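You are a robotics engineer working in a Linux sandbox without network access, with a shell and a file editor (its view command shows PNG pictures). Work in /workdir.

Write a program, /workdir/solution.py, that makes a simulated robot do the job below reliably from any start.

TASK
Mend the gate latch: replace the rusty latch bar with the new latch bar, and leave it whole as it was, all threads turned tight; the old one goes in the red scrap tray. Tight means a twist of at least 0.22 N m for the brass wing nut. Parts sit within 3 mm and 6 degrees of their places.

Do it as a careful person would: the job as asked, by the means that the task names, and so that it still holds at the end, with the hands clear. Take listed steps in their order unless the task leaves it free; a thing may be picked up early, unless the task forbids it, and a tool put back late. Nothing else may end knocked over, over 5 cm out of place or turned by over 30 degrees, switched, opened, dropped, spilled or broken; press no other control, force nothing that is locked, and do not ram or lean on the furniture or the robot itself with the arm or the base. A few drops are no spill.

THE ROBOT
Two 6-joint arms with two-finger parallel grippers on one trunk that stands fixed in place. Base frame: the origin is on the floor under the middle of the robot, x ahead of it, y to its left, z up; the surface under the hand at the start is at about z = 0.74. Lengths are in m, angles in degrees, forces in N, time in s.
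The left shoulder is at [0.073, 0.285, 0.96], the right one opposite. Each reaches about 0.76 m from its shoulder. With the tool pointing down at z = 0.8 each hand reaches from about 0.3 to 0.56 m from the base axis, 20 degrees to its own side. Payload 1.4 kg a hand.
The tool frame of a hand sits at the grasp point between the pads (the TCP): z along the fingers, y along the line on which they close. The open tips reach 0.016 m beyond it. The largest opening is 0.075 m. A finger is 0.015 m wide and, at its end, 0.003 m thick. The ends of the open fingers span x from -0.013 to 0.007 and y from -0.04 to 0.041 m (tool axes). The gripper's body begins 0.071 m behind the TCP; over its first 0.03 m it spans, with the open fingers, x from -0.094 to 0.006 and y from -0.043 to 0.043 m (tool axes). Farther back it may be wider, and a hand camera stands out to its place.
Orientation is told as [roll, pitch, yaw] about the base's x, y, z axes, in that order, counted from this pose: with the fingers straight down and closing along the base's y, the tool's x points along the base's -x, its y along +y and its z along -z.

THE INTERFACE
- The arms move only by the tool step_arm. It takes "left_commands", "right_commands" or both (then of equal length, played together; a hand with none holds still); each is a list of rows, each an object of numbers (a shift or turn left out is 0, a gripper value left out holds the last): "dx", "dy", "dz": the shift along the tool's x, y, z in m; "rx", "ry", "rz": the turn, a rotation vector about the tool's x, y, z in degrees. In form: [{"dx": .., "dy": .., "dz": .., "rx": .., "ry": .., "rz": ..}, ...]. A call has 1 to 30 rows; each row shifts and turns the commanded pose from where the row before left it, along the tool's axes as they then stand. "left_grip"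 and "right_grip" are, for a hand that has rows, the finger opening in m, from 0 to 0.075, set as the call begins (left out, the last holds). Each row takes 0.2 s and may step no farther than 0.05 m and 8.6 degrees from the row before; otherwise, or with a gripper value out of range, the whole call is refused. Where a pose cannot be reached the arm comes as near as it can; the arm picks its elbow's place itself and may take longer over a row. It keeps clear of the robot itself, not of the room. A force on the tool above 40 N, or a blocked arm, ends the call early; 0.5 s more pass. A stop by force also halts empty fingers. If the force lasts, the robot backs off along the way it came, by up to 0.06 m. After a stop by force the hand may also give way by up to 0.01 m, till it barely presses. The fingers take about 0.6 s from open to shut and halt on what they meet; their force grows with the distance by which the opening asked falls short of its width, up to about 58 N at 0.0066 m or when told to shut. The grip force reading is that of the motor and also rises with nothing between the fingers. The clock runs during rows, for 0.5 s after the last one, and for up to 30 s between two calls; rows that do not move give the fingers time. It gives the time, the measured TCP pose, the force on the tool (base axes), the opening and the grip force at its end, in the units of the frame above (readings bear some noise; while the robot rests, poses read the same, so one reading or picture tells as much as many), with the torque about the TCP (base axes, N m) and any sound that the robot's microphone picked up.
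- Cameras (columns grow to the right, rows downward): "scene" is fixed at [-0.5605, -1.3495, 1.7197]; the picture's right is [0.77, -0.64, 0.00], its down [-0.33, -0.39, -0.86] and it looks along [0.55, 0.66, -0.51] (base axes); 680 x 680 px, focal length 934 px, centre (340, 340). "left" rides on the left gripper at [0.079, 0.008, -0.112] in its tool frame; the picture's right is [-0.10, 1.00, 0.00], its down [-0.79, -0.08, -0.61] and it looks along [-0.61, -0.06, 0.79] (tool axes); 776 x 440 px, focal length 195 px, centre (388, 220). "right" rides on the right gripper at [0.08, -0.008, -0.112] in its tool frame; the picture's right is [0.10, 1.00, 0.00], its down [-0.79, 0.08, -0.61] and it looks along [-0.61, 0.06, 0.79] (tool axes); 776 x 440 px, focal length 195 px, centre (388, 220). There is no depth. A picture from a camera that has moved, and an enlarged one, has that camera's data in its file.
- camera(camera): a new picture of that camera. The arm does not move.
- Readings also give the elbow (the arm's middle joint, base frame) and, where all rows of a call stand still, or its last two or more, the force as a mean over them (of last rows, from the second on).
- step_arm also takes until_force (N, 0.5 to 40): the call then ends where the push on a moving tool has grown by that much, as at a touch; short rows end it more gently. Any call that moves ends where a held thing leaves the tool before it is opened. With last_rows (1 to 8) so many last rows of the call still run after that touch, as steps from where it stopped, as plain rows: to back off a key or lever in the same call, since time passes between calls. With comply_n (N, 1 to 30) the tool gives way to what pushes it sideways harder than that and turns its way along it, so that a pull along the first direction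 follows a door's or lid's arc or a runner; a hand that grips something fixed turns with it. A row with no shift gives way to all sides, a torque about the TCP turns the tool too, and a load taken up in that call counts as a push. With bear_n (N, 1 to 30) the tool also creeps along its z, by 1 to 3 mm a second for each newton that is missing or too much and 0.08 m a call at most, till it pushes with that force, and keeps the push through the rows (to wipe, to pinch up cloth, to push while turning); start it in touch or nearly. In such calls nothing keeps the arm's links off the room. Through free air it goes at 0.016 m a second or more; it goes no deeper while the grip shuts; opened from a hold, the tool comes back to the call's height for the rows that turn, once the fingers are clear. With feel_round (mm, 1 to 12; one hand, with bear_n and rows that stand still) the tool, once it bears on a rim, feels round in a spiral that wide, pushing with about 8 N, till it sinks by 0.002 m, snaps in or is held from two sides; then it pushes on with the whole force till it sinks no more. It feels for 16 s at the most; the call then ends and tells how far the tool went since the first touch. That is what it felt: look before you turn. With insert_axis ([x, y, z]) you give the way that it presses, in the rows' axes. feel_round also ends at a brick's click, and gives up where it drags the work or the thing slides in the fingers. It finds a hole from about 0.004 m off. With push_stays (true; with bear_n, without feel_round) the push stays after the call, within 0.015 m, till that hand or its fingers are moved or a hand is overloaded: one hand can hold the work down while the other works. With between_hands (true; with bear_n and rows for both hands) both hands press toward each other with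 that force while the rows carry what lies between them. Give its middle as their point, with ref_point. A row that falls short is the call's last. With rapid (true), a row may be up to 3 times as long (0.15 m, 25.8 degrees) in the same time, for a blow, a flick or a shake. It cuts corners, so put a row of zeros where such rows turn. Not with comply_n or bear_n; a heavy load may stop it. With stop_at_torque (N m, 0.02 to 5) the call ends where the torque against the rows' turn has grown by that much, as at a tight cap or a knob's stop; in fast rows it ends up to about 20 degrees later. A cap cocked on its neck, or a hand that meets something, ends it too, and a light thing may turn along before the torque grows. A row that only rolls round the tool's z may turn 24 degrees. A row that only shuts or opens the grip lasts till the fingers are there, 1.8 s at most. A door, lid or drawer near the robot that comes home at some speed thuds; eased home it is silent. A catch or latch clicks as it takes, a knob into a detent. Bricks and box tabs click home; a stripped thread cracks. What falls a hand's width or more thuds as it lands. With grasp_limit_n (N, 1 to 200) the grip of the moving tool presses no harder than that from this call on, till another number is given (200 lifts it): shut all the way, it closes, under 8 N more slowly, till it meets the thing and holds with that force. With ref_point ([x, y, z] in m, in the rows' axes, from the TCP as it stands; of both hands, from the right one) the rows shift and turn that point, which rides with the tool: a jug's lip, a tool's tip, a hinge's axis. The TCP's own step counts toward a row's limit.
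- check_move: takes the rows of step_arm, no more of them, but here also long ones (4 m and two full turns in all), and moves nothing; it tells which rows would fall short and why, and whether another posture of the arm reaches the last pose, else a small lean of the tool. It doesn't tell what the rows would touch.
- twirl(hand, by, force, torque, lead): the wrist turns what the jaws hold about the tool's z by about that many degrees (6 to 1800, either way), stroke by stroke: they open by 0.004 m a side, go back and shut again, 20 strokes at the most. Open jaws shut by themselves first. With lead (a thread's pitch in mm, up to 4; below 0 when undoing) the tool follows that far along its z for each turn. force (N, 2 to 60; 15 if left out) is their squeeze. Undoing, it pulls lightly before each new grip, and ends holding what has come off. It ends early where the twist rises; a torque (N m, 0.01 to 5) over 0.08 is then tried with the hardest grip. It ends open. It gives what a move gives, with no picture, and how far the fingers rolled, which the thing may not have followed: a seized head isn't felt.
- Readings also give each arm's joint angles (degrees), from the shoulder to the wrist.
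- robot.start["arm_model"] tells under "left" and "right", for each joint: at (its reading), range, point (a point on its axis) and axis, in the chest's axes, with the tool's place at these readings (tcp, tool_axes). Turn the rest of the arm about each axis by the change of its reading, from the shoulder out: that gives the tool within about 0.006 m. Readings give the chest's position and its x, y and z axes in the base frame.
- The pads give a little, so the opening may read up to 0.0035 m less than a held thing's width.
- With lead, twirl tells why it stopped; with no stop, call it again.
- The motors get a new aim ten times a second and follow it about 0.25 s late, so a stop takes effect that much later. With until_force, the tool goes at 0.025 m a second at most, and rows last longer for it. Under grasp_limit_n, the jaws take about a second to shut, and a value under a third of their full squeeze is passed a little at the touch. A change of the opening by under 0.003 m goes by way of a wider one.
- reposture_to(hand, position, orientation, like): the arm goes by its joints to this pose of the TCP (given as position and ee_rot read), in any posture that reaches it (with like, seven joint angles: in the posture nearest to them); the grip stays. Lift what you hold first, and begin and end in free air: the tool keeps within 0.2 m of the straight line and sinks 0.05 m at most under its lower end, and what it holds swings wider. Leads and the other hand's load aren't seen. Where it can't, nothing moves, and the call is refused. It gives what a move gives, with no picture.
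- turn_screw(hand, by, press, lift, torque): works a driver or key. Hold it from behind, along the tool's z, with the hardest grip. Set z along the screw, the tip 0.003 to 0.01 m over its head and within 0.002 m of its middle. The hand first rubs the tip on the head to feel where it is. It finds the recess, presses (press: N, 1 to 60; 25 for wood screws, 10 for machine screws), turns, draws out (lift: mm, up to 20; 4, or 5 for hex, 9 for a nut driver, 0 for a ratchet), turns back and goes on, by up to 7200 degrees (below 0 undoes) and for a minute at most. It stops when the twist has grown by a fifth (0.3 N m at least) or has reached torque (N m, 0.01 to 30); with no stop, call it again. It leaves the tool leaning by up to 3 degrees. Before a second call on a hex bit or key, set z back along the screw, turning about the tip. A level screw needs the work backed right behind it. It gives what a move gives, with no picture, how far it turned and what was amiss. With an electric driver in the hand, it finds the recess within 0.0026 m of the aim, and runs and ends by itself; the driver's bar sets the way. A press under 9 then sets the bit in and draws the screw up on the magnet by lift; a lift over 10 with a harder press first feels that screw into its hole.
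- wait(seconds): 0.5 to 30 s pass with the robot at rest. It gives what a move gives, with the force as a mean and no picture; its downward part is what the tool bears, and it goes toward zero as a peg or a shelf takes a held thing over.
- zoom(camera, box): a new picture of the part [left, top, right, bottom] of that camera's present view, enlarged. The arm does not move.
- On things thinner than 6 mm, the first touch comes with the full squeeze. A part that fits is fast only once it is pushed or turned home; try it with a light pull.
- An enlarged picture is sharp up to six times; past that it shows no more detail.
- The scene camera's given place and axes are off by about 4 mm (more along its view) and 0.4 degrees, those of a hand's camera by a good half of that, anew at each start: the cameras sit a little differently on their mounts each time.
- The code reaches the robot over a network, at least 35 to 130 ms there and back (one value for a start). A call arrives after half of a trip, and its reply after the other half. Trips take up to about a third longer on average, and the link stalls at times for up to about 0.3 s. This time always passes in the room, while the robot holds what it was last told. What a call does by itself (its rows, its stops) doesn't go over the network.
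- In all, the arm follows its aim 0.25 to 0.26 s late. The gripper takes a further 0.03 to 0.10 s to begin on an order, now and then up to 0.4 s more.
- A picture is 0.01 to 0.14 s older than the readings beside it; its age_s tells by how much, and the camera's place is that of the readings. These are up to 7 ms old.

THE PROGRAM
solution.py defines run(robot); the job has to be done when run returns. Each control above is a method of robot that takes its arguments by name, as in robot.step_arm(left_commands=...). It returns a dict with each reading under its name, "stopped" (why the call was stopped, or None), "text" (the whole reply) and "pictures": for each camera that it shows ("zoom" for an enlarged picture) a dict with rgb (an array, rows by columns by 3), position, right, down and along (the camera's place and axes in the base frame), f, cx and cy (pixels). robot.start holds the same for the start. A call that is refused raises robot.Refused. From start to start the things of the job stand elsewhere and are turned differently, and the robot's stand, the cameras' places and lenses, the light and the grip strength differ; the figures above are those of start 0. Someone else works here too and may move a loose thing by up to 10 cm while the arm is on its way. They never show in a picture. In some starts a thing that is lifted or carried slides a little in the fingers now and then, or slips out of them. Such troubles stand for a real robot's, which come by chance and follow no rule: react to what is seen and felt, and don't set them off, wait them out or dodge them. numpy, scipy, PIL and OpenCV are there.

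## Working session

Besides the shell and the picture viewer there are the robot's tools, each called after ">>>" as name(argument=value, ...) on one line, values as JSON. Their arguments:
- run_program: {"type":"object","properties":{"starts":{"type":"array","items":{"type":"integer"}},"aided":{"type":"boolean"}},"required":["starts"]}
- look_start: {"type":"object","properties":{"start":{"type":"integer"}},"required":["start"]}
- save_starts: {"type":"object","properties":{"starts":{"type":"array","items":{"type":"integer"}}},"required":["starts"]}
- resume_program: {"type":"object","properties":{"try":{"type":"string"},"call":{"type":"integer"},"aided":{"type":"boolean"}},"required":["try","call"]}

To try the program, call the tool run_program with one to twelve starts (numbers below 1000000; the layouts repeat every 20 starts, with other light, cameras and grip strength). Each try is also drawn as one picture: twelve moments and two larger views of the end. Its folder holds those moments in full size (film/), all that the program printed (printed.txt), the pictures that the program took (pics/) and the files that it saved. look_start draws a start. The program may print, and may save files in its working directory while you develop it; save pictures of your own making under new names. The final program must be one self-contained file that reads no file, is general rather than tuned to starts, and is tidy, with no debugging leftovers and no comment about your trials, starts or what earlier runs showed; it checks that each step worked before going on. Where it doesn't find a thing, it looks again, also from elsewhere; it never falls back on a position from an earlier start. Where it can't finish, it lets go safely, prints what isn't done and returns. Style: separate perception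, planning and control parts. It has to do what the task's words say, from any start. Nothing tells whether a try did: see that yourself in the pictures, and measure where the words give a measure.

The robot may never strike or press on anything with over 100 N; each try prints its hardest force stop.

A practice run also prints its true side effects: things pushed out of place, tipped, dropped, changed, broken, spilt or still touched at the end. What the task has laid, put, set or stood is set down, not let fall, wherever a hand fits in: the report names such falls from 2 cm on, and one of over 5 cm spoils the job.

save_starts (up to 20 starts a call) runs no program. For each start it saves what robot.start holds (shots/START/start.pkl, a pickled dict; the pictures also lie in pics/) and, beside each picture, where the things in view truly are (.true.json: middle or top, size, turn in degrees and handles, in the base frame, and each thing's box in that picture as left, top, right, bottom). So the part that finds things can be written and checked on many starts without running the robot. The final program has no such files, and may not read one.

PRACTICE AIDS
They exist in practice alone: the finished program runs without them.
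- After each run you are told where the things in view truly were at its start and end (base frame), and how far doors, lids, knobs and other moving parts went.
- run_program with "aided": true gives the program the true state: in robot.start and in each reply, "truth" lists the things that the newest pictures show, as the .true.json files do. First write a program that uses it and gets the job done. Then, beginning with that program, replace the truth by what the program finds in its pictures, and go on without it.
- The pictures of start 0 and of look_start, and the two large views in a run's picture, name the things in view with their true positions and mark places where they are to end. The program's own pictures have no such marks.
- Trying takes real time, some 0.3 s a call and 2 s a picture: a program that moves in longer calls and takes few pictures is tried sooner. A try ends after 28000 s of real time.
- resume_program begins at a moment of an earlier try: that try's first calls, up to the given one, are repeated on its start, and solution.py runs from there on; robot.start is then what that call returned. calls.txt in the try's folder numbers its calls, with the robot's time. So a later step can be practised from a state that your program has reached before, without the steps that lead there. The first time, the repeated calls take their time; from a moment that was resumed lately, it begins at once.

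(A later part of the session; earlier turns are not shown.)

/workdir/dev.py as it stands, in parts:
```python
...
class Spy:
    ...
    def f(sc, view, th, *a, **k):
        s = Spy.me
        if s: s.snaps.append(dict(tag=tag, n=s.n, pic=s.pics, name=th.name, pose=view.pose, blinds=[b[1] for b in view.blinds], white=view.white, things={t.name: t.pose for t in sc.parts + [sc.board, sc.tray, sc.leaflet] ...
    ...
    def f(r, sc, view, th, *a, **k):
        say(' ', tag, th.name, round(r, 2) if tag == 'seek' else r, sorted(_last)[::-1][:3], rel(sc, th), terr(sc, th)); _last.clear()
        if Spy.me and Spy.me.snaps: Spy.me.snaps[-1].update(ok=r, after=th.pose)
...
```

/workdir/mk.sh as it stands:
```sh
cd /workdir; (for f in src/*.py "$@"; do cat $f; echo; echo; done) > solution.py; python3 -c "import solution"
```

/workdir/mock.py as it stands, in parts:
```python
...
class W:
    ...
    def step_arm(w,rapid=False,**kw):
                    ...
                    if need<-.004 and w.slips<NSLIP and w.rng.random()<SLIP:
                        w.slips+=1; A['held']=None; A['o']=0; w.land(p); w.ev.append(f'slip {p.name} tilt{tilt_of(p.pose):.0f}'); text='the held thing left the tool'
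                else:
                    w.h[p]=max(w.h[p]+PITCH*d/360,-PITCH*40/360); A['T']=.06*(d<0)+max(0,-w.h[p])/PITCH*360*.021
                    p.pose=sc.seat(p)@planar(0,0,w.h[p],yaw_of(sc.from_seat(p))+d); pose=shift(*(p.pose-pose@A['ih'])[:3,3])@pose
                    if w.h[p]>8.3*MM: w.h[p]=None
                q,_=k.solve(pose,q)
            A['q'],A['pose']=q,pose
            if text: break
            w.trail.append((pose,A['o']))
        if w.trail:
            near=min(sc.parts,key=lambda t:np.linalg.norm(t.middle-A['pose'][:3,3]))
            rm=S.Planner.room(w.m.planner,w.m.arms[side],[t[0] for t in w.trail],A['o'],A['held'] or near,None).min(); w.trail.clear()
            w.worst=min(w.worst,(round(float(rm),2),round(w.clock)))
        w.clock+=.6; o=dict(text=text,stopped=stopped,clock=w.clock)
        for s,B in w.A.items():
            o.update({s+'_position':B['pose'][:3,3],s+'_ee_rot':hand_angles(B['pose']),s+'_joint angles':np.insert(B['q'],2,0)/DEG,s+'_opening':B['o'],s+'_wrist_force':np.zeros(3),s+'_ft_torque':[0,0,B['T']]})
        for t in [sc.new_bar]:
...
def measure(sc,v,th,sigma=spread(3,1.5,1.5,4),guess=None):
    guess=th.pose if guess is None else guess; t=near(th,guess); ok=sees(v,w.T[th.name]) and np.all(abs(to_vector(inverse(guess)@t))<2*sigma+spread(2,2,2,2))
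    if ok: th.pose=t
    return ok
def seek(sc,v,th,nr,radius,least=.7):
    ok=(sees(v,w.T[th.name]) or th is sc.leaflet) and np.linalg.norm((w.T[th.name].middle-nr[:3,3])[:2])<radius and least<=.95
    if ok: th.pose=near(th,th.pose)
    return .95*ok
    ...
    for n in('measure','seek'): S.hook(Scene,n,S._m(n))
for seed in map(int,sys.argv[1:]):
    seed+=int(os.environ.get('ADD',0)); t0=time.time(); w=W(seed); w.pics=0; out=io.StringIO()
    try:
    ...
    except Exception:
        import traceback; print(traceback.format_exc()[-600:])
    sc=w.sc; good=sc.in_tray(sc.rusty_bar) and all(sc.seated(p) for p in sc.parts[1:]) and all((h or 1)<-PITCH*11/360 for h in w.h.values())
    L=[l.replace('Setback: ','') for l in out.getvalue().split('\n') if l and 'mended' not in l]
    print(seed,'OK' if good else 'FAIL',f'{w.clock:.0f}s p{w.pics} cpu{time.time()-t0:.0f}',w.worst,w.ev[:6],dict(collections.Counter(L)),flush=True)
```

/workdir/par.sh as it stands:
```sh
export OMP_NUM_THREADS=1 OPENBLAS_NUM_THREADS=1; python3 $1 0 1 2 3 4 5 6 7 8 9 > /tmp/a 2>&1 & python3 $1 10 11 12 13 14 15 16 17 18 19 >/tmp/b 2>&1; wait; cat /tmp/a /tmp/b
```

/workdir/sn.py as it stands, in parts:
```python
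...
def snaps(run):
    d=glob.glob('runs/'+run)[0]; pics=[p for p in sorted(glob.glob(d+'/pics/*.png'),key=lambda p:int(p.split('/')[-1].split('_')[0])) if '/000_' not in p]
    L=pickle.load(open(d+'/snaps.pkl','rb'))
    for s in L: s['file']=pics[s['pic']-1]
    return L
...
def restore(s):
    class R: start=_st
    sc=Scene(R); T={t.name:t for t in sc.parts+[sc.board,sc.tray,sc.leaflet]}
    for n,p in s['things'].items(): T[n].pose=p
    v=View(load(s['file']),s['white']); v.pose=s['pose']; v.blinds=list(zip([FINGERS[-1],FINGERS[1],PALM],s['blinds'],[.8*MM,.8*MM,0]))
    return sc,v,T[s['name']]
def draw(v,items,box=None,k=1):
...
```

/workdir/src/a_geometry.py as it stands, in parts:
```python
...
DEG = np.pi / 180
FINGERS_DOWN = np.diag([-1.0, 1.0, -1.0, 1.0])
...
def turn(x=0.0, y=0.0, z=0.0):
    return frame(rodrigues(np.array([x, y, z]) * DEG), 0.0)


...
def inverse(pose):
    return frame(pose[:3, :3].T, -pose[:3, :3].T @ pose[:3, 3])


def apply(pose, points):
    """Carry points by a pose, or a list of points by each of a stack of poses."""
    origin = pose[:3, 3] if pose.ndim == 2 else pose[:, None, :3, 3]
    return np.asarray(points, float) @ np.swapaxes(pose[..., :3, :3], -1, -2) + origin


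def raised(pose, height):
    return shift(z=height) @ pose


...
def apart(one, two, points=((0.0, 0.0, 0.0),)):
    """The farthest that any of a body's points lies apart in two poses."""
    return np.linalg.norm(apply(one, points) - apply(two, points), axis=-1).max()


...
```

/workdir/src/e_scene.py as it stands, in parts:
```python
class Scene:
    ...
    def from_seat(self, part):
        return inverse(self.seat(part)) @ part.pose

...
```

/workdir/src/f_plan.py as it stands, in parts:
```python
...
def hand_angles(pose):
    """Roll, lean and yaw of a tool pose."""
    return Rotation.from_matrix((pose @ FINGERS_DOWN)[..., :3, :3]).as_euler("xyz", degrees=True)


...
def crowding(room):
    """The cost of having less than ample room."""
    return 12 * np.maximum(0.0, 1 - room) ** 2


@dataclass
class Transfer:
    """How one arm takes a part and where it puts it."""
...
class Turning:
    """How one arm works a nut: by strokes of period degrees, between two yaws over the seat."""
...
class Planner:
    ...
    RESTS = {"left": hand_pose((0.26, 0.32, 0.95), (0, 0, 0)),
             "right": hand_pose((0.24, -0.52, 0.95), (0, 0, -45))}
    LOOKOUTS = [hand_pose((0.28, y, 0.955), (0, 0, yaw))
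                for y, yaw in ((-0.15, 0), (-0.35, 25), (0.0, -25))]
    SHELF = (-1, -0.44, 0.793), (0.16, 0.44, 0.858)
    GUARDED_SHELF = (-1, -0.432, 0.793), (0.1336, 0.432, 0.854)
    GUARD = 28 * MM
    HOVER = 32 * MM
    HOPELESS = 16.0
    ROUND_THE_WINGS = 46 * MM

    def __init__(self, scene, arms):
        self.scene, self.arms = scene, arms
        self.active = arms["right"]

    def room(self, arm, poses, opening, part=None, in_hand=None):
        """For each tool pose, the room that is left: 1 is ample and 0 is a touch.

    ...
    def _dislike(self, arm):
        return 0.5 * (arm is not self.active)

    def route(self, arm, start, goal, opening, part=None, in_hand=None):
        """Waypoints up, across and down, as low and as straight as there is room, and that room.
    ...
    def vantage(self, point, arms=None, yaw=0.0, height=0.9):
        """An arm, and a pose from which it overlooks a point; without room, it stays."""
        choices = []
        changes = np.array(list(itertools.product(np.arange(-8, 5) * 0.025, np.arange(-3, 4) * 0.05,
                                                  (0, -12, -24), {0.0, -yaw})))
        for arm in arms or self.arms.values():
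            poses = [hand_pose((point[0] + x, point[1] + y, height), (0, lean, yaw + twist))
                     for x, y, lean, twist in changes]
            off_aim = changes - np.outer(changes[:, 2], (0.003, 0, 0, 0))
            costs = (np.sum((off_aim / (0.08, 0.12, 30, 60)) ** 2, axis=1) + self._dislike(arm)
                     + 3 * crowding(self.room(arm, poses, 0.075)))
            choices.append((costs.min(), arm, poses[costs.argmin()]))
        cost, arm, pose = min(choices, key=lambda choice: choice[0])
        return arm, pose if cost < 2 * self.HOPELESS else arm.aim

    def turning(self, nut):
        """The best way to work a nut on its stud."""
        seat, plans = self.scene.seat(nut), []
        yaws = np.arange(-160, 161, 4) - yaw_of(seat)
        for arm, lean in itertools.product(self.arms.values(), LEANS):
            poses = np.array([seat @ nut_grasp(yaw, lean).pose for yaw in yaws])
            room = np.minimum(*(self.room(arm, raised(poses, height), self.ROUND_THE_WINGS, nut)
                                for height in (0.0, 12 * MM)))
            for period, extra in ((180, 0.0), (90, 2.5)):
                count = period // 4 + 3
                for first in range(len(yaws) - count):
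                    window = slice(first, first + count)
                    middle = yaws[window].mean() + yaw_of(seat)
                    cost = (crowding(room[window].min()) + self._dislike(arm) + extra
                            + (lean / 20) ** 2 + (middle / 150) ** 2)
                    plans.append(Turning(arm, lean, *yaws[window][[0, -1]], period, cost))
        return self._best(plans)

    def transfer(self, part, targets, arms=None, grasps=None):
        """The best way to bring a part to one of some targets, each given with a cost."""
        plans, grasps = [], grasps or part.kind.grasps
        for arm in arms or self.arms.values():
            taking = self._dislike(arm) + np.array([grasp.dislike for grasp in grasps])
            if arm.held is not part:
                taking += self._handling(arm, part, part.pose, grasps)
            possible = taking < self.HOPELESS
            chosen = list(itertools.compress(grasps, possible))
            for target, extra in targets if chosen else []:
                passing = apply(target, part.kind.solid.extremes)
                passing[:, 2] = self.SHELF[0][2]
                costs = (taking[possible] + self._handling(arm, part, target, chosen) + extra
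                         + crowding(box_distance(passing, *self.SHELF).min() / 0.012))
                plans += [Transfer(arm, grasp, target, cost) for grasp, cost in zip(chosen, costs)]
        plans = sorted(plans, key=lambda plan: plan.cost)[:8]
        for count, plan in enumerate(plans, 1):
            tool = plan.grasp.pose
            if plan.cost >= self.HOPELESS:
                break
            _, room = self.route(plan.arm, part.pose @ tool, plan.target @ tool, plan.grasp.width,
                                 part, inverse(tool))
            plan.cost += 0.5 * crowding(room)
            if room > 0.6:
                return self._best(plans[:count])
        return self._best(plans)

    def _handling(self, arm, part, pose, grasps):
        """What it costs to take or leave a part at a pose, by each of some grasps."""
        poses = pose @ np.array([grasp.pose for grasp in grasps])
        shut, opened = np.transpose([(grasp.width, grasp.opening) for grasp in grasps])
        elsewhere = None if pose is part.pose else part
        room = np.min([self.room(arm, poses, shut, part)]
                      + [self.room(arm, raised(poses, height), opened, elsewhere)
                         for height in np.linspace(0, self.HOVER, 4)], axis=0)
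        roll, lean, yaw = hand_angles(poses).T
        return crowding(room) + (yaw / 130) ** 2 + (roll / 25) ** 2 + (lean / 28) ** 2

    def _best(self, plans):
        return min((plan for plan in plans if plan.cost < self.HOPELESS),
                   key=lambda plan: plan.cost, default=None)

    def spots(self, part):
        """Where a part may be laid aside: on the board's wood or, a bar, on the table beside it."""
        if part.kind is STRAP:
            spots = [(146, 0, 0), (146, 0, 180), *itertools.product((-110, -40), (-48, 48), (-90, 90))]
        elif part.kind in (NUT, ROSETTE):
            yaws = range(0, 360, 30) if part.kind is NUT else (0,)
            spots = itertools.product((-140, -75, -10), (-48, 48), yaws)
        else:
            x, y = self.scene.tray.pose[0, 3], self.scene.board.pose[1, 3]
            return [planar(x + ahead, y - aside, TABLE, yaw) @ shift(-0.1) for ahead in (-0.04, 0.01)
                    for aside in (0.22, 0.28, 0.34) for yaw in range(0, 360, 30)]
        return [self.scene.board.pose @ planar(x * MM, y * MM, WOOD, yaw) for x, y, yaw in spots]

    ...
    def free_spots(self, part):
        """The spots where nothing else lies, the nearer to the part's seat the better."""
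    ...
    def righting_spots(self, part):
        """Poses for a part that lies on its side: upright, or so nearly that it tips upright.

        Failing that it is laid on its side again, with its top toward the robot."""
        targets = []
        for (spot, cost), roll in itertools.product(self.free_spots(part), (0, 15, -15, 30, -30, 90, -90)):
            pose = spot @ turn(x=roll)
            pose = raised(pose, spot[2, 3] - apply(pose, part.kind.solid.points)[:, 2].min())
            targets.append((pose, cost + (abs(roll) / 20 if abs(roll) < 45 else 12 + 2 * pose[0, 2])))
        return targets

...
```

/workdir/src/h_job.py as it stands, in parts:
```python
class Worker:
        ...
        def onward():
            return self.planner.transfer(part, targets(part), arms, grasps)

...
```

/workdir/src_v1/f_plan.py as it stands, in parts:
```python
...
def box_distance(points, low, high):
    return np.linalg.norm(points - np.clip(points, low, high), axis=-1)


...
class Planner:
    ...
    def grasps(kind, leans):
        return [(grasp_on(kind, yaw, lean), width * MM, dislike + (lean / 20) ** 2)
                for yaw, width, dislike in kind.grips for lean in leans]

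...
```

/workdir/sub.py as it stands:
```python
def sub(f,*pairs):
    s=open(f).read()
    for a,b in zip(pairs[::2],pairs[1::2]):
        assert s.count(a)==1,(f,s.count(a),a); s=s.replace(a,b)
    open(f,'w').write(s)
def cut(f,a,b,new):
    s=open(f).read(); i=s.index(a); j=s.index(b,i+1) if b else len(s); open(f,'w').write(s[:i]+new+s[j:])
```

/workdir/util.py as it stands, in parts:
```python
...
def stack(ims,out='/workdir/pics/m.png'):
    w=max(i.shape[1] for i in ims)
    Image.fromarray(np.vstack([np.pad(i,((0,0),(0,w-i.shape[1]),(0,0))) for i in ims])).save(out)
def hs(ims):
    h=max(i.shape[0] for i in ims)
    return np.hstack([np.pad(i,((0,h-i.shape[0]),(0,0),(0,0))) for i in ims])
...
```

```bash
cd /workdir; python3 - <<'EOF'
from sub import *
sub('mock.py',"            if text: break\n","            if text: stopped=text; A['cmd']=pose; break\n")
sub('mock.py',"for seed in map(int,sys.argv[1:]):\n","""import signal
def _to(*a): raise TimeoutError
signal.signal(signal.SIGALRM,_to)
for seed in map(int,sys.argv[1:]):
    signal.alarm(int(os.environ.get('TO',100)))
""","print(traceback.format_exc()[-600:])","print([f.name for f in traceback.extract_tb(sys.exc_info()[2]) if f.name!='g'],repr(sys.exc_info()[1]))","l.replace('Setback: ','')","l.replace('Setback: ','')[:60]")
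EOF
sh mk.sh dev.py; TO=60 SLIP=0.01 MOVE=1 python3 mock.py 4 2>&1 | grep -v -e Gimbal -e "^  "; grep -vE " arm " /tmp/trace.txt | tail -22 | tr -s ' '| cut -c1-130; SLIP=0.01 MOVE=1 python3 mock.py 10 >/dev/null;  tail -22 /tmp/trace.txt | tr -s ' '| cut -c1-130
```

```text
['<module>', 'mend', 'attempt', 'set_upright', 'move_part', 'grab', 'relay_spots', 'onward', 'transfer', '_handling', 'room', 'solve', 'forward', 'chain', '_to'] TimeoutError()
4 FAIL 319s p46 cpu60 (1,) ['fall near wing nut 49', 'slip near wing nut tilt123'] {'the near wing nut has slipped out of the fingers.': 1}
[123 281s] measure near wing nut True [] [ 0. 0. 6.6 0. 105.1] 
[127 287s] comes_off False
[129 291s] measure near wing nut True [] [ 0. 0. 7.2 0. -74.7] 
[133 298s] comes_off False
[135 302s] measure near wing nut True [] [ 0. 0. 7.9 0. 105.4] 
[138 308s] comes_off True
[138 308s] -- lift right
[139 309s] measure near wing nut True [] [ 0.2 0.1 25.1 0.1 -74.5] 
[139 309s] -- put right 
[139 309s] -- bring right 
[139 309s] transfer right [ 0. -0. 112.] [-0. 0. 6.5] c0.1
[140 314s] !! ['the held thing left the tool']
[140 314s] TROUBLE the near wing nut has slipped out of the fingers
[140 314s] -- recover
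[140 314s] -- let_go right
[143 317s] == find near wing nut
[144 318s] seek near wing nut 0.95 [] [ -57.9 -14.5 -12.8 123. -102.7] 
[144 318s] == set_upright near wing nut
[144 318s] -- grab near wing nut 
[144 318s] transfer None
[144 318s] transfer right [-0. 8. 8.] [-0. 8. 8.] c0.5
[144 318s] transfer right [ 0. 0. 38.] [0. 0. 8.] c0.2
[623 1204s] arm r 2 at [ 252.2 -181. 813.4 -0. 0.1 55.3] off [ 0. -0.2 1. -0.1 0. -0. ] o34.2 F [0. 0. 0.] T0.06
[624 1205s] arm r 2 at [ 251.8 -180.5 813.3 -0. 0.3 33.4] off [ 0. -0.1 1. -0.2 0.3 -0. ] o34.2 F [0. 0. 0.] T0.06
[625 1206s] arm r 2 at [ 251.5 -180. 813.2 -0.1 0.2 11.5] off [-0.1 -0.1 1. -0.2 0.2 -0. ] o34.2 F [0. 0. 0.] T0.06
[626 1207s] arm r 2 at [ 251.4 -179.4 813.1 -0. -0. -10.4] off [-0.2 -0.1 1. -0. -0. -0. ] o34.2 F [0. 0. 0.] T0.06
[627 1208s] arm r 2 at [ 251.5 -178.7 813.1 -0. -0. -32.3] off [-0.2 -0. 1. -0. -0. -0. ] o34.2 F [0. 0. 0.] T0.06
[628 1209s] arm r 2 at [ 251.9 -178.2 813. -0. -0. -54.2] off [-0.2 0.1 1. -0. -0. -0. ] o34.2 F [0. 0. 0.] T0.06
[629 1210s] arm r 2 at [ 252.5 -177.9 812.9 -0. -0.1 -76.1] off [-0.2 0.2 1. -0. -0. 0. ] o34.2 F [0. 0. 0.] T0.49
[629 1210s] -- let_go right 
[630 1211s] arm r 1 at [ 252.5 -177.9 812.9 0. -0.1 -76.1] off [ 0. 0. -0. 0. -0. -0.] o34.2 F [0. 0. 0.] T0.49
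[631 1212s] arm r 1 at [ 252.5 -177.9 812.9 0. -0.1 -76.1] off [-0. -0. 0. 0. -0. -0.] o46.0 F [0. 0. 0.] T0.00
[632 1213s] arm r 4 at [ 252.5 -177.9 844.9 -0. -0.1 -76.1] off [ 0. 0. -0. -0. 0. -0.] o46.0 F [0. 0. 0.] T0.00
[632 1213s] measure far wing nut True [] [ 0. 0. -0.1 0. 124.9] 
[632 1213s] == inspect new bar
[633 1216s] arm r 9 at [ 244.7 -106.8 865. -0. -0. -0. ] off [ 0.1 -0.2 -0. -0. -0. -0. ] o75.0 F [0. 0. 0.] T0.00
[633 1216s] measure new bar True [] [0. 0. 0. 0. 0.] 
[633 1216s] == inspect rosette
[634 1219s] arm r 6 at [286. 0.6 865. -0. -0. -0. ] off [ 0.2 -0.1 0. -0. -0. -0. ] o75.0 F [0. 0. 0.] T0.00
[634 1219s] measure rosette True [] [ 0. 0. 0. 0. -0.] 
[634 1219s] == inspect strap
[635 1222s] arm r 8 at [ 221.4 -167.5 864.9 -0. -0. -0. ] off [ 0.1 -0.2 -0.1 -0. -0. -0. ] o75.0 F [0. 0. 0.] T0.00
[635 1222s] measure strap True [] [ 0. 0. 0. 0. -0.] 
[636 1227s] arm r 14 at [ 239.9 -520.1 950. -0.1 0. -45. ] off [-0.1 -0.1 -0. -0. 0. -0. ] o75.0 F [0. 0. 0.] T0.00
```

```bash
cd /workdir; cat > /tmp/p.py <<'EOF'
import sys; sys.path.insert(0,'/workdir')
from sub import *
cut('src/f_plan.py','    def transfer(self','    def spots(self','''    def transfer(self, part, targets, arms=None, grasps=None):
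        """The best way to bring a part to one of some targets, each given with a cost."""
        plans = [plan for arm in arms or self.arms.values()
                 for plan in self._transfers(arm, part, targets, grasps or part.kind.grasps)]
        plans = sorted(plans, key=lambda plan: plan.cost)[:8]
        for count, plan in enumerate(plans, 1):
            tool = plan.grasp.pose
            _, room = self.route(plan.arm, part.pose @ tool, plan.target @ tool, plan.grasp.width,
                                 part, inverse(tool))
            plan.cost += 0.5 * crowding(room)
            if room > 0.6:
                return cheapest(plans[:count])
        return cheapest(plans)

    def _transfers(self, arm, part, targets, grasps):
        """Ways for one arm that have room at both ends; the most promising are tried first."""
        if not targets:
            return []
        tools = np.array([grasp.pose for grasp in grasps])
        goals, extras = (np.array(column) for column in zip(*targets))
        taking = self._dislike(arm) + np.array([grasp.dislike for grasp in grasps])
        if arm.held is not part:
            taking += awkwardness(part.pose @ tools)
            taking += self._handling(arm, part, part.pose @ tools, grasps, beside=None)
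        passing = apply(goals, part.kind.solid.extremes)
        passing[..., 2] = self.SHELF[0][2]
        extras = extras + crowding(box_distance(passing, *self.SHELF).min(axis=1) / 0.012)
        least = taking + extras[:, None] + awkwardness(goals[:, None] @ tools)
        order, plans = np.argsort(least, axis=None)[:min(1500, np.isfinite(least).sum())], []
        for first in range(0, len(order), 100):
            where, how = np.unravel_index(order[first:first + 100], least.shape)
            if plans and cheapest(plans).cost <= least[where[0], how[0]]:
                break
            chosen = [grasps[index] for index in how]
            costs = self._handling(arm, part, goals[where] @ tools[how], chosen, beside=part)
            plans += [Transfer(arm, grasp, goal, cost) for grasp, goal, cost
                      in zip(chosen, goals[where], costs + least[where, how]) if cost < np.inf]
        return plans

    def _handling(self, arm, part, poses, grasps, beside):
        """The cost of gripping a part at some tool poses, and of coming or going with open hand.

        The open fingers have to keep clear of everything but beside."""
        shut, opened = np.transpose([(grasp.width, grasp.opening) for grasp in grasps])
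        room = np.min([self.room(arm, poses, shut, part)]
                      + [self.room(arm, raised(poses, height), opened, beside)
                         for height in np.linspace(0, self.HOVER, 4)], axis=0)
        return np.where(room > self.LEAST_ROOM, crowding(room), np.inf)

''')
sub('src/f_plan.py','''@dataclass
class Transfer:''','''def awkwardness(poses):
    """The cost of having the hand turned and tilted."""
    angles = hand_angles(poses)
    cost = np.sum((angles / (25, 28, 130)) ** 2, axis=-1)
    return np.where(poses[..., 2, 2] < -0.3, cost, np.inf)


def cheapest(plans):
    return min(plans, key=lambda plan: plan.cost, default=None)


@dataclass
class Transfer:''',
'''    return Rotation.from_matrix((pose @ FINGERS_DOWN)[..., :3, :3]).as_euler("xyz", degrees=True)
''','''    (xx, _, _), (yx, _, _), (zx, zy, zz) = np.moveaxis(pose @ FINGERS_DOWN, (-2, -1), (0, 1))[:3, :3]
    return np.stack([np.arctan2(zy, zz), np.arctan2(-zx, np.hypot(xx, yx)),
                     np.arctan2(yx, xx)], axis=-1) / DEG
''',
'    HOPELESS = 16.0\n','    LEAST_ROOM = -0.15\n',
'return arm, pose if cost < 2 * self.HOPELESS else arm.aim','return arm, pose if cost < 3 * crowding(0.0) else arm.aim',
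'''                    plans.append(Turning(arm, lean, *yaws[window][[0, -1]], period, cost))
        return self._best(plans)''','''                    if room[window].min() > self.LEAST_ROOM:
                        plans.append(Turning(arm, lean, *yaws[window][[0, -1]], period, cost))
        return cheapest(plans)''')
cut('src/f_plan.py','        targets = []\n        for (spot, cost), roll',None,'''        targets, rolls = [], (0, 15, -15, 30, -30, 90, -90)
        for (spot, cost), roll in itertools.product(self.free_spots(part), rolls):
            pose = spot @ turn(x=roll)
            pose = raised(pose, spot[2, 3] - apply(pose, part.kind.solid.points)[:, 2].min())
            cost += abs(roll) / 20 if abs(roll) < 45 else 16 + 2 * pose[0, 2]
            targets.append((pose, cost))
        return targets

    def relay_spots(self, part, onward):
        """Some free spots that a part can be brought to, from which onward() finds a transfer."""
        actual, spots, targets = part.pose, self.free_spots(part), []
        if self.transfer(part, spots):
            for part.pose, cost in spots[::1 + 4 * (len(spots) > 24)]:
                if plan := onward():
                    targets.append((part.pose, cost + 0.3 * plan.cost))
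        part.pose = actual
        return targets
''')
EOF
python3 /tmp/p.py; sh mk.sh; sh par.sh t16.py | awk -F'|' '{print $1,$5,$6,$7,$8}'; TO=60 SLIP=0.01 MOVE=1 timeout 500 sh par.sh mock.py | cut -c1-330
```

```text
0 str r-0 y-6>-6 c0.2 ros r-8 y-29>-29 c0.5 rus r-0 y24>-60 c0.5 new r-0 y78>-66 c1.4 3s
1 str r-0 y-22>-22 c0.2 ros r-0 y0>0 c0.5 rus l-8 y-7>-75 c1.1 new r-0 y77>-37 c1.0 4s
2 str r-8 y3>3 c0.3 ros r-8 y-19>-19 c0.4 rus r-0 y33>-60 c0.5 new r-0 y69>-12 c0.4 3s
3 str r-0 y-12>-12 c0.2 ros l-24 y-34>-34 c2.5 rus l-0 y3>-75 c0.4 new r-8 y88>-27 c1.2* 5s
4 str r-0 y8>8 c0.2 ros r-8 y-15>-15 c0.3 rus l-0 y-7>75 c0.9 new r-0 y74>-7 c0.9 4s
5 str r-8 y-26>64 c1.6 ros r-0 y-4>-4 c0.5 rus r-0 y19>-45 c2.1 r0.7 new r-0 y80>-41 c0.5* 4s
6 str r-0 y2>2 c0.2 ros r-8 y-20>-20 c0.3 rus l-0 y17>-75 c0.9 new r-0 y-48>2 c0.6 4s
7 str r-0 y-20>-20 c0.2 ros r-0 y3>3 c0.5 rus l-24 y-5>-75 c2.4 new r-0 y70>-20 c0.8 3s
8 str r-0 y0>0 c0.2 ros r-8 y-22>-22 c0.4 rus r-0 y-15>75 c0.4 new r-0 y-85>15 c0.5* 5s
9 str r-0 y8>8 c0.2 ros r8 y30>30 c0.6 rus r-0 y53>-45 c2.2 r0.7 new r-0 y-108>23 c0.8* 4s
10 str r-0 y-21>69 c0.7 ros r8 y-44>-44 c0.6 rus l-0 y-6>-75 c1.9 new r-0 y53>-21 c0.7 4s
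11 str r-8 y29>29 c0.4 ros r-8 y7>7 c0.3 rus l-0 y14>75 c0.9 new r-0 y61>14 c0.8 4s
12 str r-8 y27>27 c0.4 ros r16 y50>50 c4.4 rus l-0 y12>75 c1.9 new r-0 y26>27 c0.6 3s
13 str r-0 y-2>-2 c0.2 ros r-8 y-25>-25 c0.4 rus l-24 y-17>75 c2.4 new r-0 y75>-17 c0.9 4s
14 str r-8 y-2>-2 c0.3 ros l16 y66>66 c1.8 rus r-0 y28>-60 c1.1 new r-8 y48>-32 c0.7* 4s
15 str r-0 y-18>72 c0.5 ros r-24 y50>50 c2.0 rus r-0 y27>-45 c2.1 r0.7 new r-0 y65>-18 c0.3 3s
16 str r-0 y16>16 c0.2 ros r8 y38>38 c0.7 rus l-0 y1>75 c1.8 new r-0 y68>1 c0.9 3s
17 str r-0 y8>8 c0.2 ros r-8 y-15>-15 c0.3 rus r-16 y-7>75 c2.2 r0.7 new r-0 y98>-7 c0.6 3s
18 str r-0 y-5>-5 c0.2 ros r-8 y-28>-28 c0.4 rus r-0 y25>-60 c0.5 new r-0 y63>-20 c0.3 3s
19 str r-8 y11>11 c0.4 ros r-8 y-11>-11 c0.3 rus l-0 y-4>75 c0.9 new r-0 y64>-4 c0.8 4s
0 OK 1103s p174 cpu13 (0.82, 522) ['slip pivot wing nut tilt0', 'moved'] {'the pivot wing nut has slipped out of the fingers.': 1, 'the new bar is not where it was.': 1}
1 OK 1093s p175 cpu13 (0.76, 650) ['moved', 'fall rosette 25', 'slip rosette tilt0'] {'the new bar is not where it was.': 1, 'the rosette has slipped out of the fingers.': 1}
2 OK 1120s p179 cpu14 (0.85, 1093) ['fall near wing nut 50', 'slip near wing nut tilt123', 'moved'] {'the near wing nut has slipped out of the fingers.': 1, 'the new bar is not where it was.': 1}
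3 OK 1292s p211 cpu36 (0.57, 1160) ['fall rusty bar 50', 'slip rusty bar tilt95', 'moved'] {'the rusty bar has slipped out of the fingers.': 1, 'the new bar is not where it was.': 1}
4 OK 1109s p175 cpu16 (-0.13, 324) ['fall near wing nut 49', 'slip near wing nut tilt123', 'moved'] {'the near wing nut has slipped out of the fingers.': 1, 'the new bar is not where it was.': 1}
5 OK 1179s p195 cpu13 (0.72, 573) ['fall pivot wing nut 50', 'slip pivot wing nut tilt0', 'moved'] {'the pivot wing nut has slipped out of the fingers.': 1, 'the new bar is not where it was.': 1}
6 OK 1110s p178 cpu27 (0.11, 541) ['fall rusty bar 50', 'slip rusty bar tilt0', 'moved'] {'the rusty bar has slipped out of the fingers.': 1, 'the new bar is not where it was.': 1}
7 OK 1114s p175 cpu15 (-0.78, 183) ['fall pivot wing nut 49', 'slip pivot wing nut tilt90', 'moved'] {'the pivot wing nut has slipped out of the fingers.': 1, 'the new bar is not where it was.': 1}
8 OK 1085s p173 cpu15 (0.44, 573) ['moved', 'slip new bar tilt0'] {'the new bar is not where it was.': 1, 'the new bar has slipped out of the fingers.': 1}
9 OK 1213s p203 cpu14 (0.33, 171) ['moved', 'slip rosette tilt0'] {'the new bar is not where it was.': 1, 'the rosette has slipped out of the fingers.': 1}
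10 OK 1227s p201 cpu21 (0.28, 901) ['fall rusty bar 132', 'slip rusty bar tilt0', 'moved'] {'the rusty bar has slipped out of the fingers.': 1, 'the new bar is not where it was.': 1}
11 OK 1077s p170 cpu13 (0.93, 800) ['moved'] {'the new bar is not where it was.': 1}
12 OK 1206s p200 cpu14 (0.14, 1073) ['slip strap tilt0', 'moved'] {'the strap has slipped out of the fingers.': 1, 'the new bar is not where it was.': 1}
13 OK 1098s p173 cpu14 (0.96, 583) ['slip pivot wing nut tilt0', 'moved'] {'the pivot wing nut has slipped out of the fingers.': 1, 'the new bar is not where it was.': 1}
14 OK 1113s p174 cpu15 (0.24, 3) ['slip near wing nut tilt0', 'moved'] {'the near wing nut has slipped out of the fingers.': 1, 'the new bar is not where it was.': 1}
15 OK 1118s p174 cpu13 (0.3, 840) ['fall strap 72', 'slip strap tilt0', 'moved'] {'the strap has slipped out of the fingers.': 1, 'the new bar is not where it was.': 1}
16 OK 1088s p171 cpu13 (0.48, 575) ['fall pivot wing nut 25', 'slip pivot wing nut tilt0', 'moved'] {'the pivot wing nut has slipped out of the fingers.': 1, 'the new bar is not where it was.': 1}
17 OK 1087s p173 cpu14 (0.69, 535) ['slip far wing nut tilt0', 'moved'] {'the far wing nut has slipped out of the fingers.': 1, 'the new bar is not where it was.': 1}
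18 OK 1083s p174 cpu13 (0.94, 662) ['fall pivot wing nut 50', 'slip pivot wing nut tilt0', 'moved'] {'the pivot wing nut has slipped out of the fingers.': 1, 'the new bar is not where it was.': 1}
19 OK 1080s p169 cpu14 (0.31, 180) ['moved', 'slip new bar tilt0'] {'the new bar is not where it was.': 1, 'the new bar has slipped out of the fingers.': 1}
```

```bash
cd /workdir; cat > t23.py <<'EOF'
from sn import *
for run in sys.argv[1:]:
  bad=0;L=snaps(run);t0=time.time();E=[]
  for s in L:
    sc,v,th=restore(s); old=s['after']; t=time.time()
    if s['tag']=='seek':
        a=list(s['args']); r=sc.seek(v,th,*a)
        print(run,s['n'],th.name,s['ok'],round(r,2),(th.middle-apply(old,th.kind.solid.middle))*1e3 if r and old is not None else '',sc.from_seat(th)[:3,3]*1e3 if th.seat is not None and r else '',f'{time.time()-t:.1f}s')
    else:
        r=sc.measure(v,th,*s['args'])
        if r!=s['ok'] or apart(th.pose,old)>.001: print('  diff',s['n'],th.name,s['ok'],r,(th.pose-old)[:3,3]*1e3)
  print(len(L),time.time()-t0)
EOF
export OMP_NUM_THREADS=1 OPENBLAS_NUM_THREADS=1; python3 t23.py 009_start0 009_start1 > /tmp/a 2>&1 & python3 t23.py 009_start6 > /tmp/b 2>&1; wait; cat /tmp/a /tmp/b
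```

```text
009_start0 3 leaflet True 0.99 [ 4.   4.4 -2.2]  2.1s
009_start0 13 leaflet True 0.87 [-84.2 121.7   1.4]  2.7s
009_start0 13 scrap tray True 0.0   1.6s
009_start0 23 leaflet True 0.96 [-0.   0.   0.2]  2.9s
009_start0 23 new bar True 0.85 [0.  0.  0.1] [530.2 -13.6 -38.6] 4.9s
  diff 298 rosette True True [ 1.3 -0.6 -2. ]
  diff 300 rosette True True [ 1.3 -0.5 -1.6]
  diff 305 rosette True True [ 1.2 -0.5 -1.6]
  diff 307 rosette True True [ 1.  -0.5 -1.3]
  diff 312 rosette True True [ 1.2 -0.6 -1.9]
009_start0 314 scrap tray True 0.98 [ 0.1 -0.  -0. ]  1.2s
009_start0 325 scrap tray False 0.85 [12.3 -4.4 -3.9]  3.0s
009_start0 330 rusty bar True 0.93 [-0.1 -0.   0.1] [-145.6  105.7  -31.1] 2.2s
009_start0 332 scrap tray True 0.97 [ 0.1  0.  -0. ]  1.2s
  diff 363 rosette True True [ 1.2 -0.5 -1.9]
  diff 365 rosette True True [ 1.  -0.4 -1.3]
  diff 369 rosette True True [ 1.  -0.5 -1.4]
  diff 371 rosette True True [ 1.  -0.5 -1.3]
  diff 373 rosette True True [ 1.  -0.5 -1.3]
  diff 379 rosette True True [ 1.  -0.5 -1.3]
  diff 381 rosette True True [ 1.  -0.5 -1.3]
  diff 388 rosette True True [ 1.2 -0.5 -1.5]
  diff 390 rosette True True [ 0.8 -0.4 -1. ]
  diff 395 rosette True True [ 1.3 -0.5 -1.9]
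009_start0 400 rosette False 0.84 [ 2.8 -0.9 -4.9] [ 0.6  1.5 -2.7] 1.3s
009_start0 401 rosette False 0.92 [ 3.7 -0.6 -6.6] [ 0.2  2.3 -4.4] 1.3s
009_start0 403 rosette False 0.0   1.0s
009_start0 404 rosette False 0.75 [ 0.8 -1.4 -4.1] [ 1.1 -0.4 -1.9] 1.3s
009_start0 406 rosette True 0.76 [-5.  -6.9  8.7] [0.7 0.1 0.4] 1.5s
  diff 408 rosette True True [-0.8 -1.8  2.8]
  diff 410 rosette True True [-0.6 -2.2  2.3]
  diff 416 rosette True True [-1.5 -3.4  4.4]
  diff 418 rosette True True [ 0.4  0.7 -1.2]
  diff 420 rosette True True [ 0.4  0.8 -1.4]
  diff 423 rosette True True [ 0.4  0.8 -1.4]
  diff 425 rosette True True [-1.6 -2.5  3. ]
  diff 431 rosette True True [-1.2 -1.7  2. ]
009_start0 436 rosette False 0.85 [ 0.7 -1.4 -3.5] [-0.9  2.7 -5.2] 1.0s
009_start0 437 rosette False 0.93 [ 1.3 -1.5 -4.9] [-0.7  3.1 -6.6] 0.9s
009_start0 439 rosette False 0.0   0.9s
009_start0 440 rosette False 0.0   1.3s
009_start0 442 rosette True 0.79 [-4.7 -6.7  8.3] [0.2 0.3 0.2] 1.4s
  diff 444 rosette True True [-0.9 -1.3  2.1]
  diff 446 rosette True True [-1.  -2.   2.5]
  diff 449 rosette True True [ 0.3  0.7 -1.2]
  diff 451 rosette True True [ 0.4  0.7 -1.3]
  diff 453 rosette True True [ 0.4  0.9 -1.7]
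  diff 460 rosette True True [ 0.4  0.9 -1.6]
  diff 462 rosette True True [ 0.4  1.  -1.7]
  diff 469 rosette True True [ 0.2  0.9 -1.5]
  diff 471 rosette True True [ 0.4  0.7 -1.2]
  diff 478 rosette True True [ 0.4  0.8 -1.4]
  diff 480 rosette True True [ 0.3  0.9 -1.6]
  diff 484 rosette True True [ 0.3  1.  -1.6]
  diff 486 rosette True True [ 0.2  0.9 -1.4]
  diff 493 rosette True True [ 0.4  0.9 -1.6]
  diff 495 rosette True True [ 0.3  0.6 -1.1]
  diff 501 rosette True True [ 0.4  0.8 -1.4]
  diff 503 rosette True True [ 0.3  0.9 -1.6]
  diff 507 rosette True True [ 0.3  0.9 -1.5]
  diff 509 rosette True True [-0.3 -1.1  0.2]
  diff 514 rosette True True [-1.2 -1.9  1.9]
009_start0 519 rosette False 0.83 [-0.2 -2.2 -1.7] [ 0.1  0.9 -3.1] 1.3s
009_start0 520 rosette False 0.92 [ 0.9 -1.8 -4.3] [-0.3  1.9 -5.7] 1.1s
009_start0 522 rosette False 0.0   0.8s
009_start0 523 rosette False 0.0   1.2s
009_start0 525 rosette True 0.79 [-5.1 -7.1  8.9] [ 0.3 -0.6  0.5] 1.3s
138 60.7624568939209
009_start1 3 leaflet True 0.99 [ 0.  -0.1 -0. ]  2.2s
009_start1 13 leaflet True 0.86 [15.4 -2.8 -0.2]  1.9s
009_start1 13 scrap tray True 0.98 [ 1.1  0.6 -1. ]  1.3s
009_start1 23 leaflet True 0.88 [1.2 6.2 4.2]  1.7s
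009_start1 23 new bar True 0.8 [-0.   0.1  0.3] [412.6  81.4 -40.4] 5.3s
  diff 309 rosette True True [ 0.8 -0.  -1.1]
  diff 315 rosette True True [ 1.1 -0.  -1.7]
  diff 317 rosette True True [ 1.   0.  -1.4]
  diff 322 rosette True True [ 1.3  0.  -2.3]
009_start1 325 scrap tray True 0.96 [ 5.   0.9 -4.8]  2.0s
009_start1 338 scrap tray True 0.87 [13.  -0.1  0.8]  2.6s
009_start1 341 scrap tray True 0.91 [  4.9 103.   -7.2]  2.5s
009_start1 351 rusty bar True 0.97 [-0.1  0.   0.1] [-199.7   23.9  -36.9] 2.0s
009_start1 353 scrap tray True 0.93 [-0.4 -0.1  0.3]  2.6s
  diff 383 rosette True True [ 1.1 -0.9 -2. ]
  diff 385 rosette True True [ 0.8 -0.6 -1.2]
  diff 388 rosette True True [ 0.6 -0.5 -0.9]
009_start1 394 rosette False 0.81 [ -0.9   0.9 -27.1] [-0.1 -0.1  0.5] 1.2s
009_start1 395 rosette False 0.89 [ -0.7   0.7 -27.5] [0.1 0.3 0.1] 1.2s
009_start1 397 rosette False 0.0   0.9s
009_start1 398 rosette False 0.0   1.2s
009_start1 400 rosette True 0.82 [-6.6 -5.6  8.1] [ 0.6 -0.3  0.8] 1.4s
  diff 402 rosette True True [-2.  -2.2  3.3]
009_start1 413 rosette False 0.84 [-0.   1.  -0.4] [-0.3 -0.7  0.6] 1.0s
009_start1 414 rosette False 0.85 [ 1.9  1.  -3.5] [-1.   1.2 -2.5] 1.2s
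009_start1 416 rosette False 0.0   1.0s
009_start1 417 rosette False 0.0   1.4s
009_start1 419 rosette True 0.82 [-7.  -5.8  8.6] [ 0.2 -0.8  0.7] 1.2s
  diff 421 rosette True True [-1.6 -2.   2.8]
  diff 423 rosette True True [ 0.7  0.4 -0.8]
009_start1 432 rosette False 0.83 [ 0.7  0.6 -0.4] [-0.5 -0.4  0.5] 1.1s
009_start1 433 rosette False 0.83 [ 0.8  0.5 -0.3] [-0.3 -0.4  0.7] 1.3s
009_start1 435 rosette False 0.0   1.0s
009_start1 436 rosette False 0.0   1.3s
009_start1 438 rosette True 0.83 [-4.6 -4.1  5.8] [-0.  -0.6  0.7] 1.4s
111 55.18394446372986
009_start6 3 leaflet True 0.99 [0.9 3.  0.3]  1.4s
009_start6 13 leaflet True 0.0   1.8s
009_start6 13 scrap tray True 0.83 [ 0.4  0.9 -2.3]  3.6s
009_start6 23 leaflet True 0.93 [ 8.4  9.2 -5.7]  2.0s
009_start6 23 new bar True 0.84 [ 0.2 -0.2 -0. ] [339.5 139.7 -41.2] 4.6s
  diff 295 rosette True True [ 1.4 -0.4 -2. ]
  diff 297 rosette True True [ 1.3 -0.4 -1.6]
  diff 303 rosette True True [ 1.4 -0.4 -1.7]
  diff 305 rosette True True [ 1.  -0.3 -1.3]
  diff 310 rosette True True [ 1.2 -0.4 -1.9]
009_start6 313 scrap tray True 0.97 [ 0.1  0.  -0. ]  1.6s
009_start6 326 scrap tray True 0.87 [17.7  5.1  9.8]  2.8s
009_start6 329 scrap tray False 0.89 [18.2  4.8  8.7]  1.9s
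009_start6 334 rusty bar True 0.95 [ 0.  -0.  -0.2] [-123.9  200.   -36.7] 2.3s
009_start6 336 scrap tray True 0.98 [ 0.1  0.  -0. ]  1.1s
  diff 364 rosette True True [ 1.5 -0.4 -2.3]
  diff 366 rosette True True [ 1.5 -0.5 -1.9]
  diff 371 rosette True True [ 1.  -0.4 -1.3]
  diff 373 rosette True True [ 0.9 -0.3 -1.2]
  diff 375 rosette True True [ 0.9 -0.3 -1.1]
  diff 378 rosette True True [ 0.9 -0.3 -1.2]
  diff 380 rosette True True [ 1.  -0.4 -1.4]
  diff 384 rosette True True [ 1.  -0.3 -1.2]
  diff 386 rosette True True [ 1.  -0.3 -1.2]
  diff 393 rosette True True [ 1.  -0.3 -1.2]
  diff 395 rosette True True [ 0.9 -0.3 -1.2]
  diff 402 rosette True True [ 1.1 -0.4 -1.4]
  diff 404 rosette True True [ 1.1 -0.3 -1.3]
  diff 409 rosette True True [-1.2  0.5 -0.4]
166 45.56721019744873
```

```bash
cd /workdir; cat > /tmp/t.py <<'EOF'
import sys; sys.path.insert(0,'/workdir')
from sn import *
ims=[]
for run,n in (('009_start0',13),('009_start0',325),('009_start1',338),('009_start1',341),('009_start6',326),('009_start6',313)):
    s=[s for s in snaps(run) if s['n']==n and s['name']=='scrap tray'][0]; sc,v,th=restore(s); old=th.pose if th.pose is not None else s['after']; r=sc.seek(v,th,*s['args'])
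    im=draw(v,[(th.kind.solid,th.pose if r else old),(th.kind.solid,old)]); ims.append(cv2.resize(im,(776,440)))
stack([hs(ims[i:i+2]) for i in (0,2,4)])
ims=[]
for run,n in (('009_start0',395),('009_start0',400),('009_start0',401),('009_start0',437),('009_start0',442),('009_start1',394)):
    s=[s for s in snaps(run) if s['n']==n][0]; sc,v,th=restore(s); r=getattr(sc,s['tag'])(v,th,*s['args']); k=int(4*np.linalg.norm(th.middle-v.pose[:3,3])/.15*420/v.focal/2+.5)
    print(n,sc.from_seat(th)[:3,3]*1e3)
    ims.append(np.vstack([cv2.resize(draw(v,it,(th.middle,130//k),k),(260,260)) for it in ([],[(th.kind.solid,th.pose)])]))
stack([hs(ims)],'/workdir/pics/m2.png')
EOF
python3 /tmp/t.py
```

```text
395 [ 0.3 -0.3  0.3]
400 [ 0.6  1.5 -2.7]
401 [ 0.2  2.3 -4.4]
437 [-0.7  3.1 -6.6]
442 [0.2 0.3 0.2]
394 [-0.1 -0.1  0.5]
```

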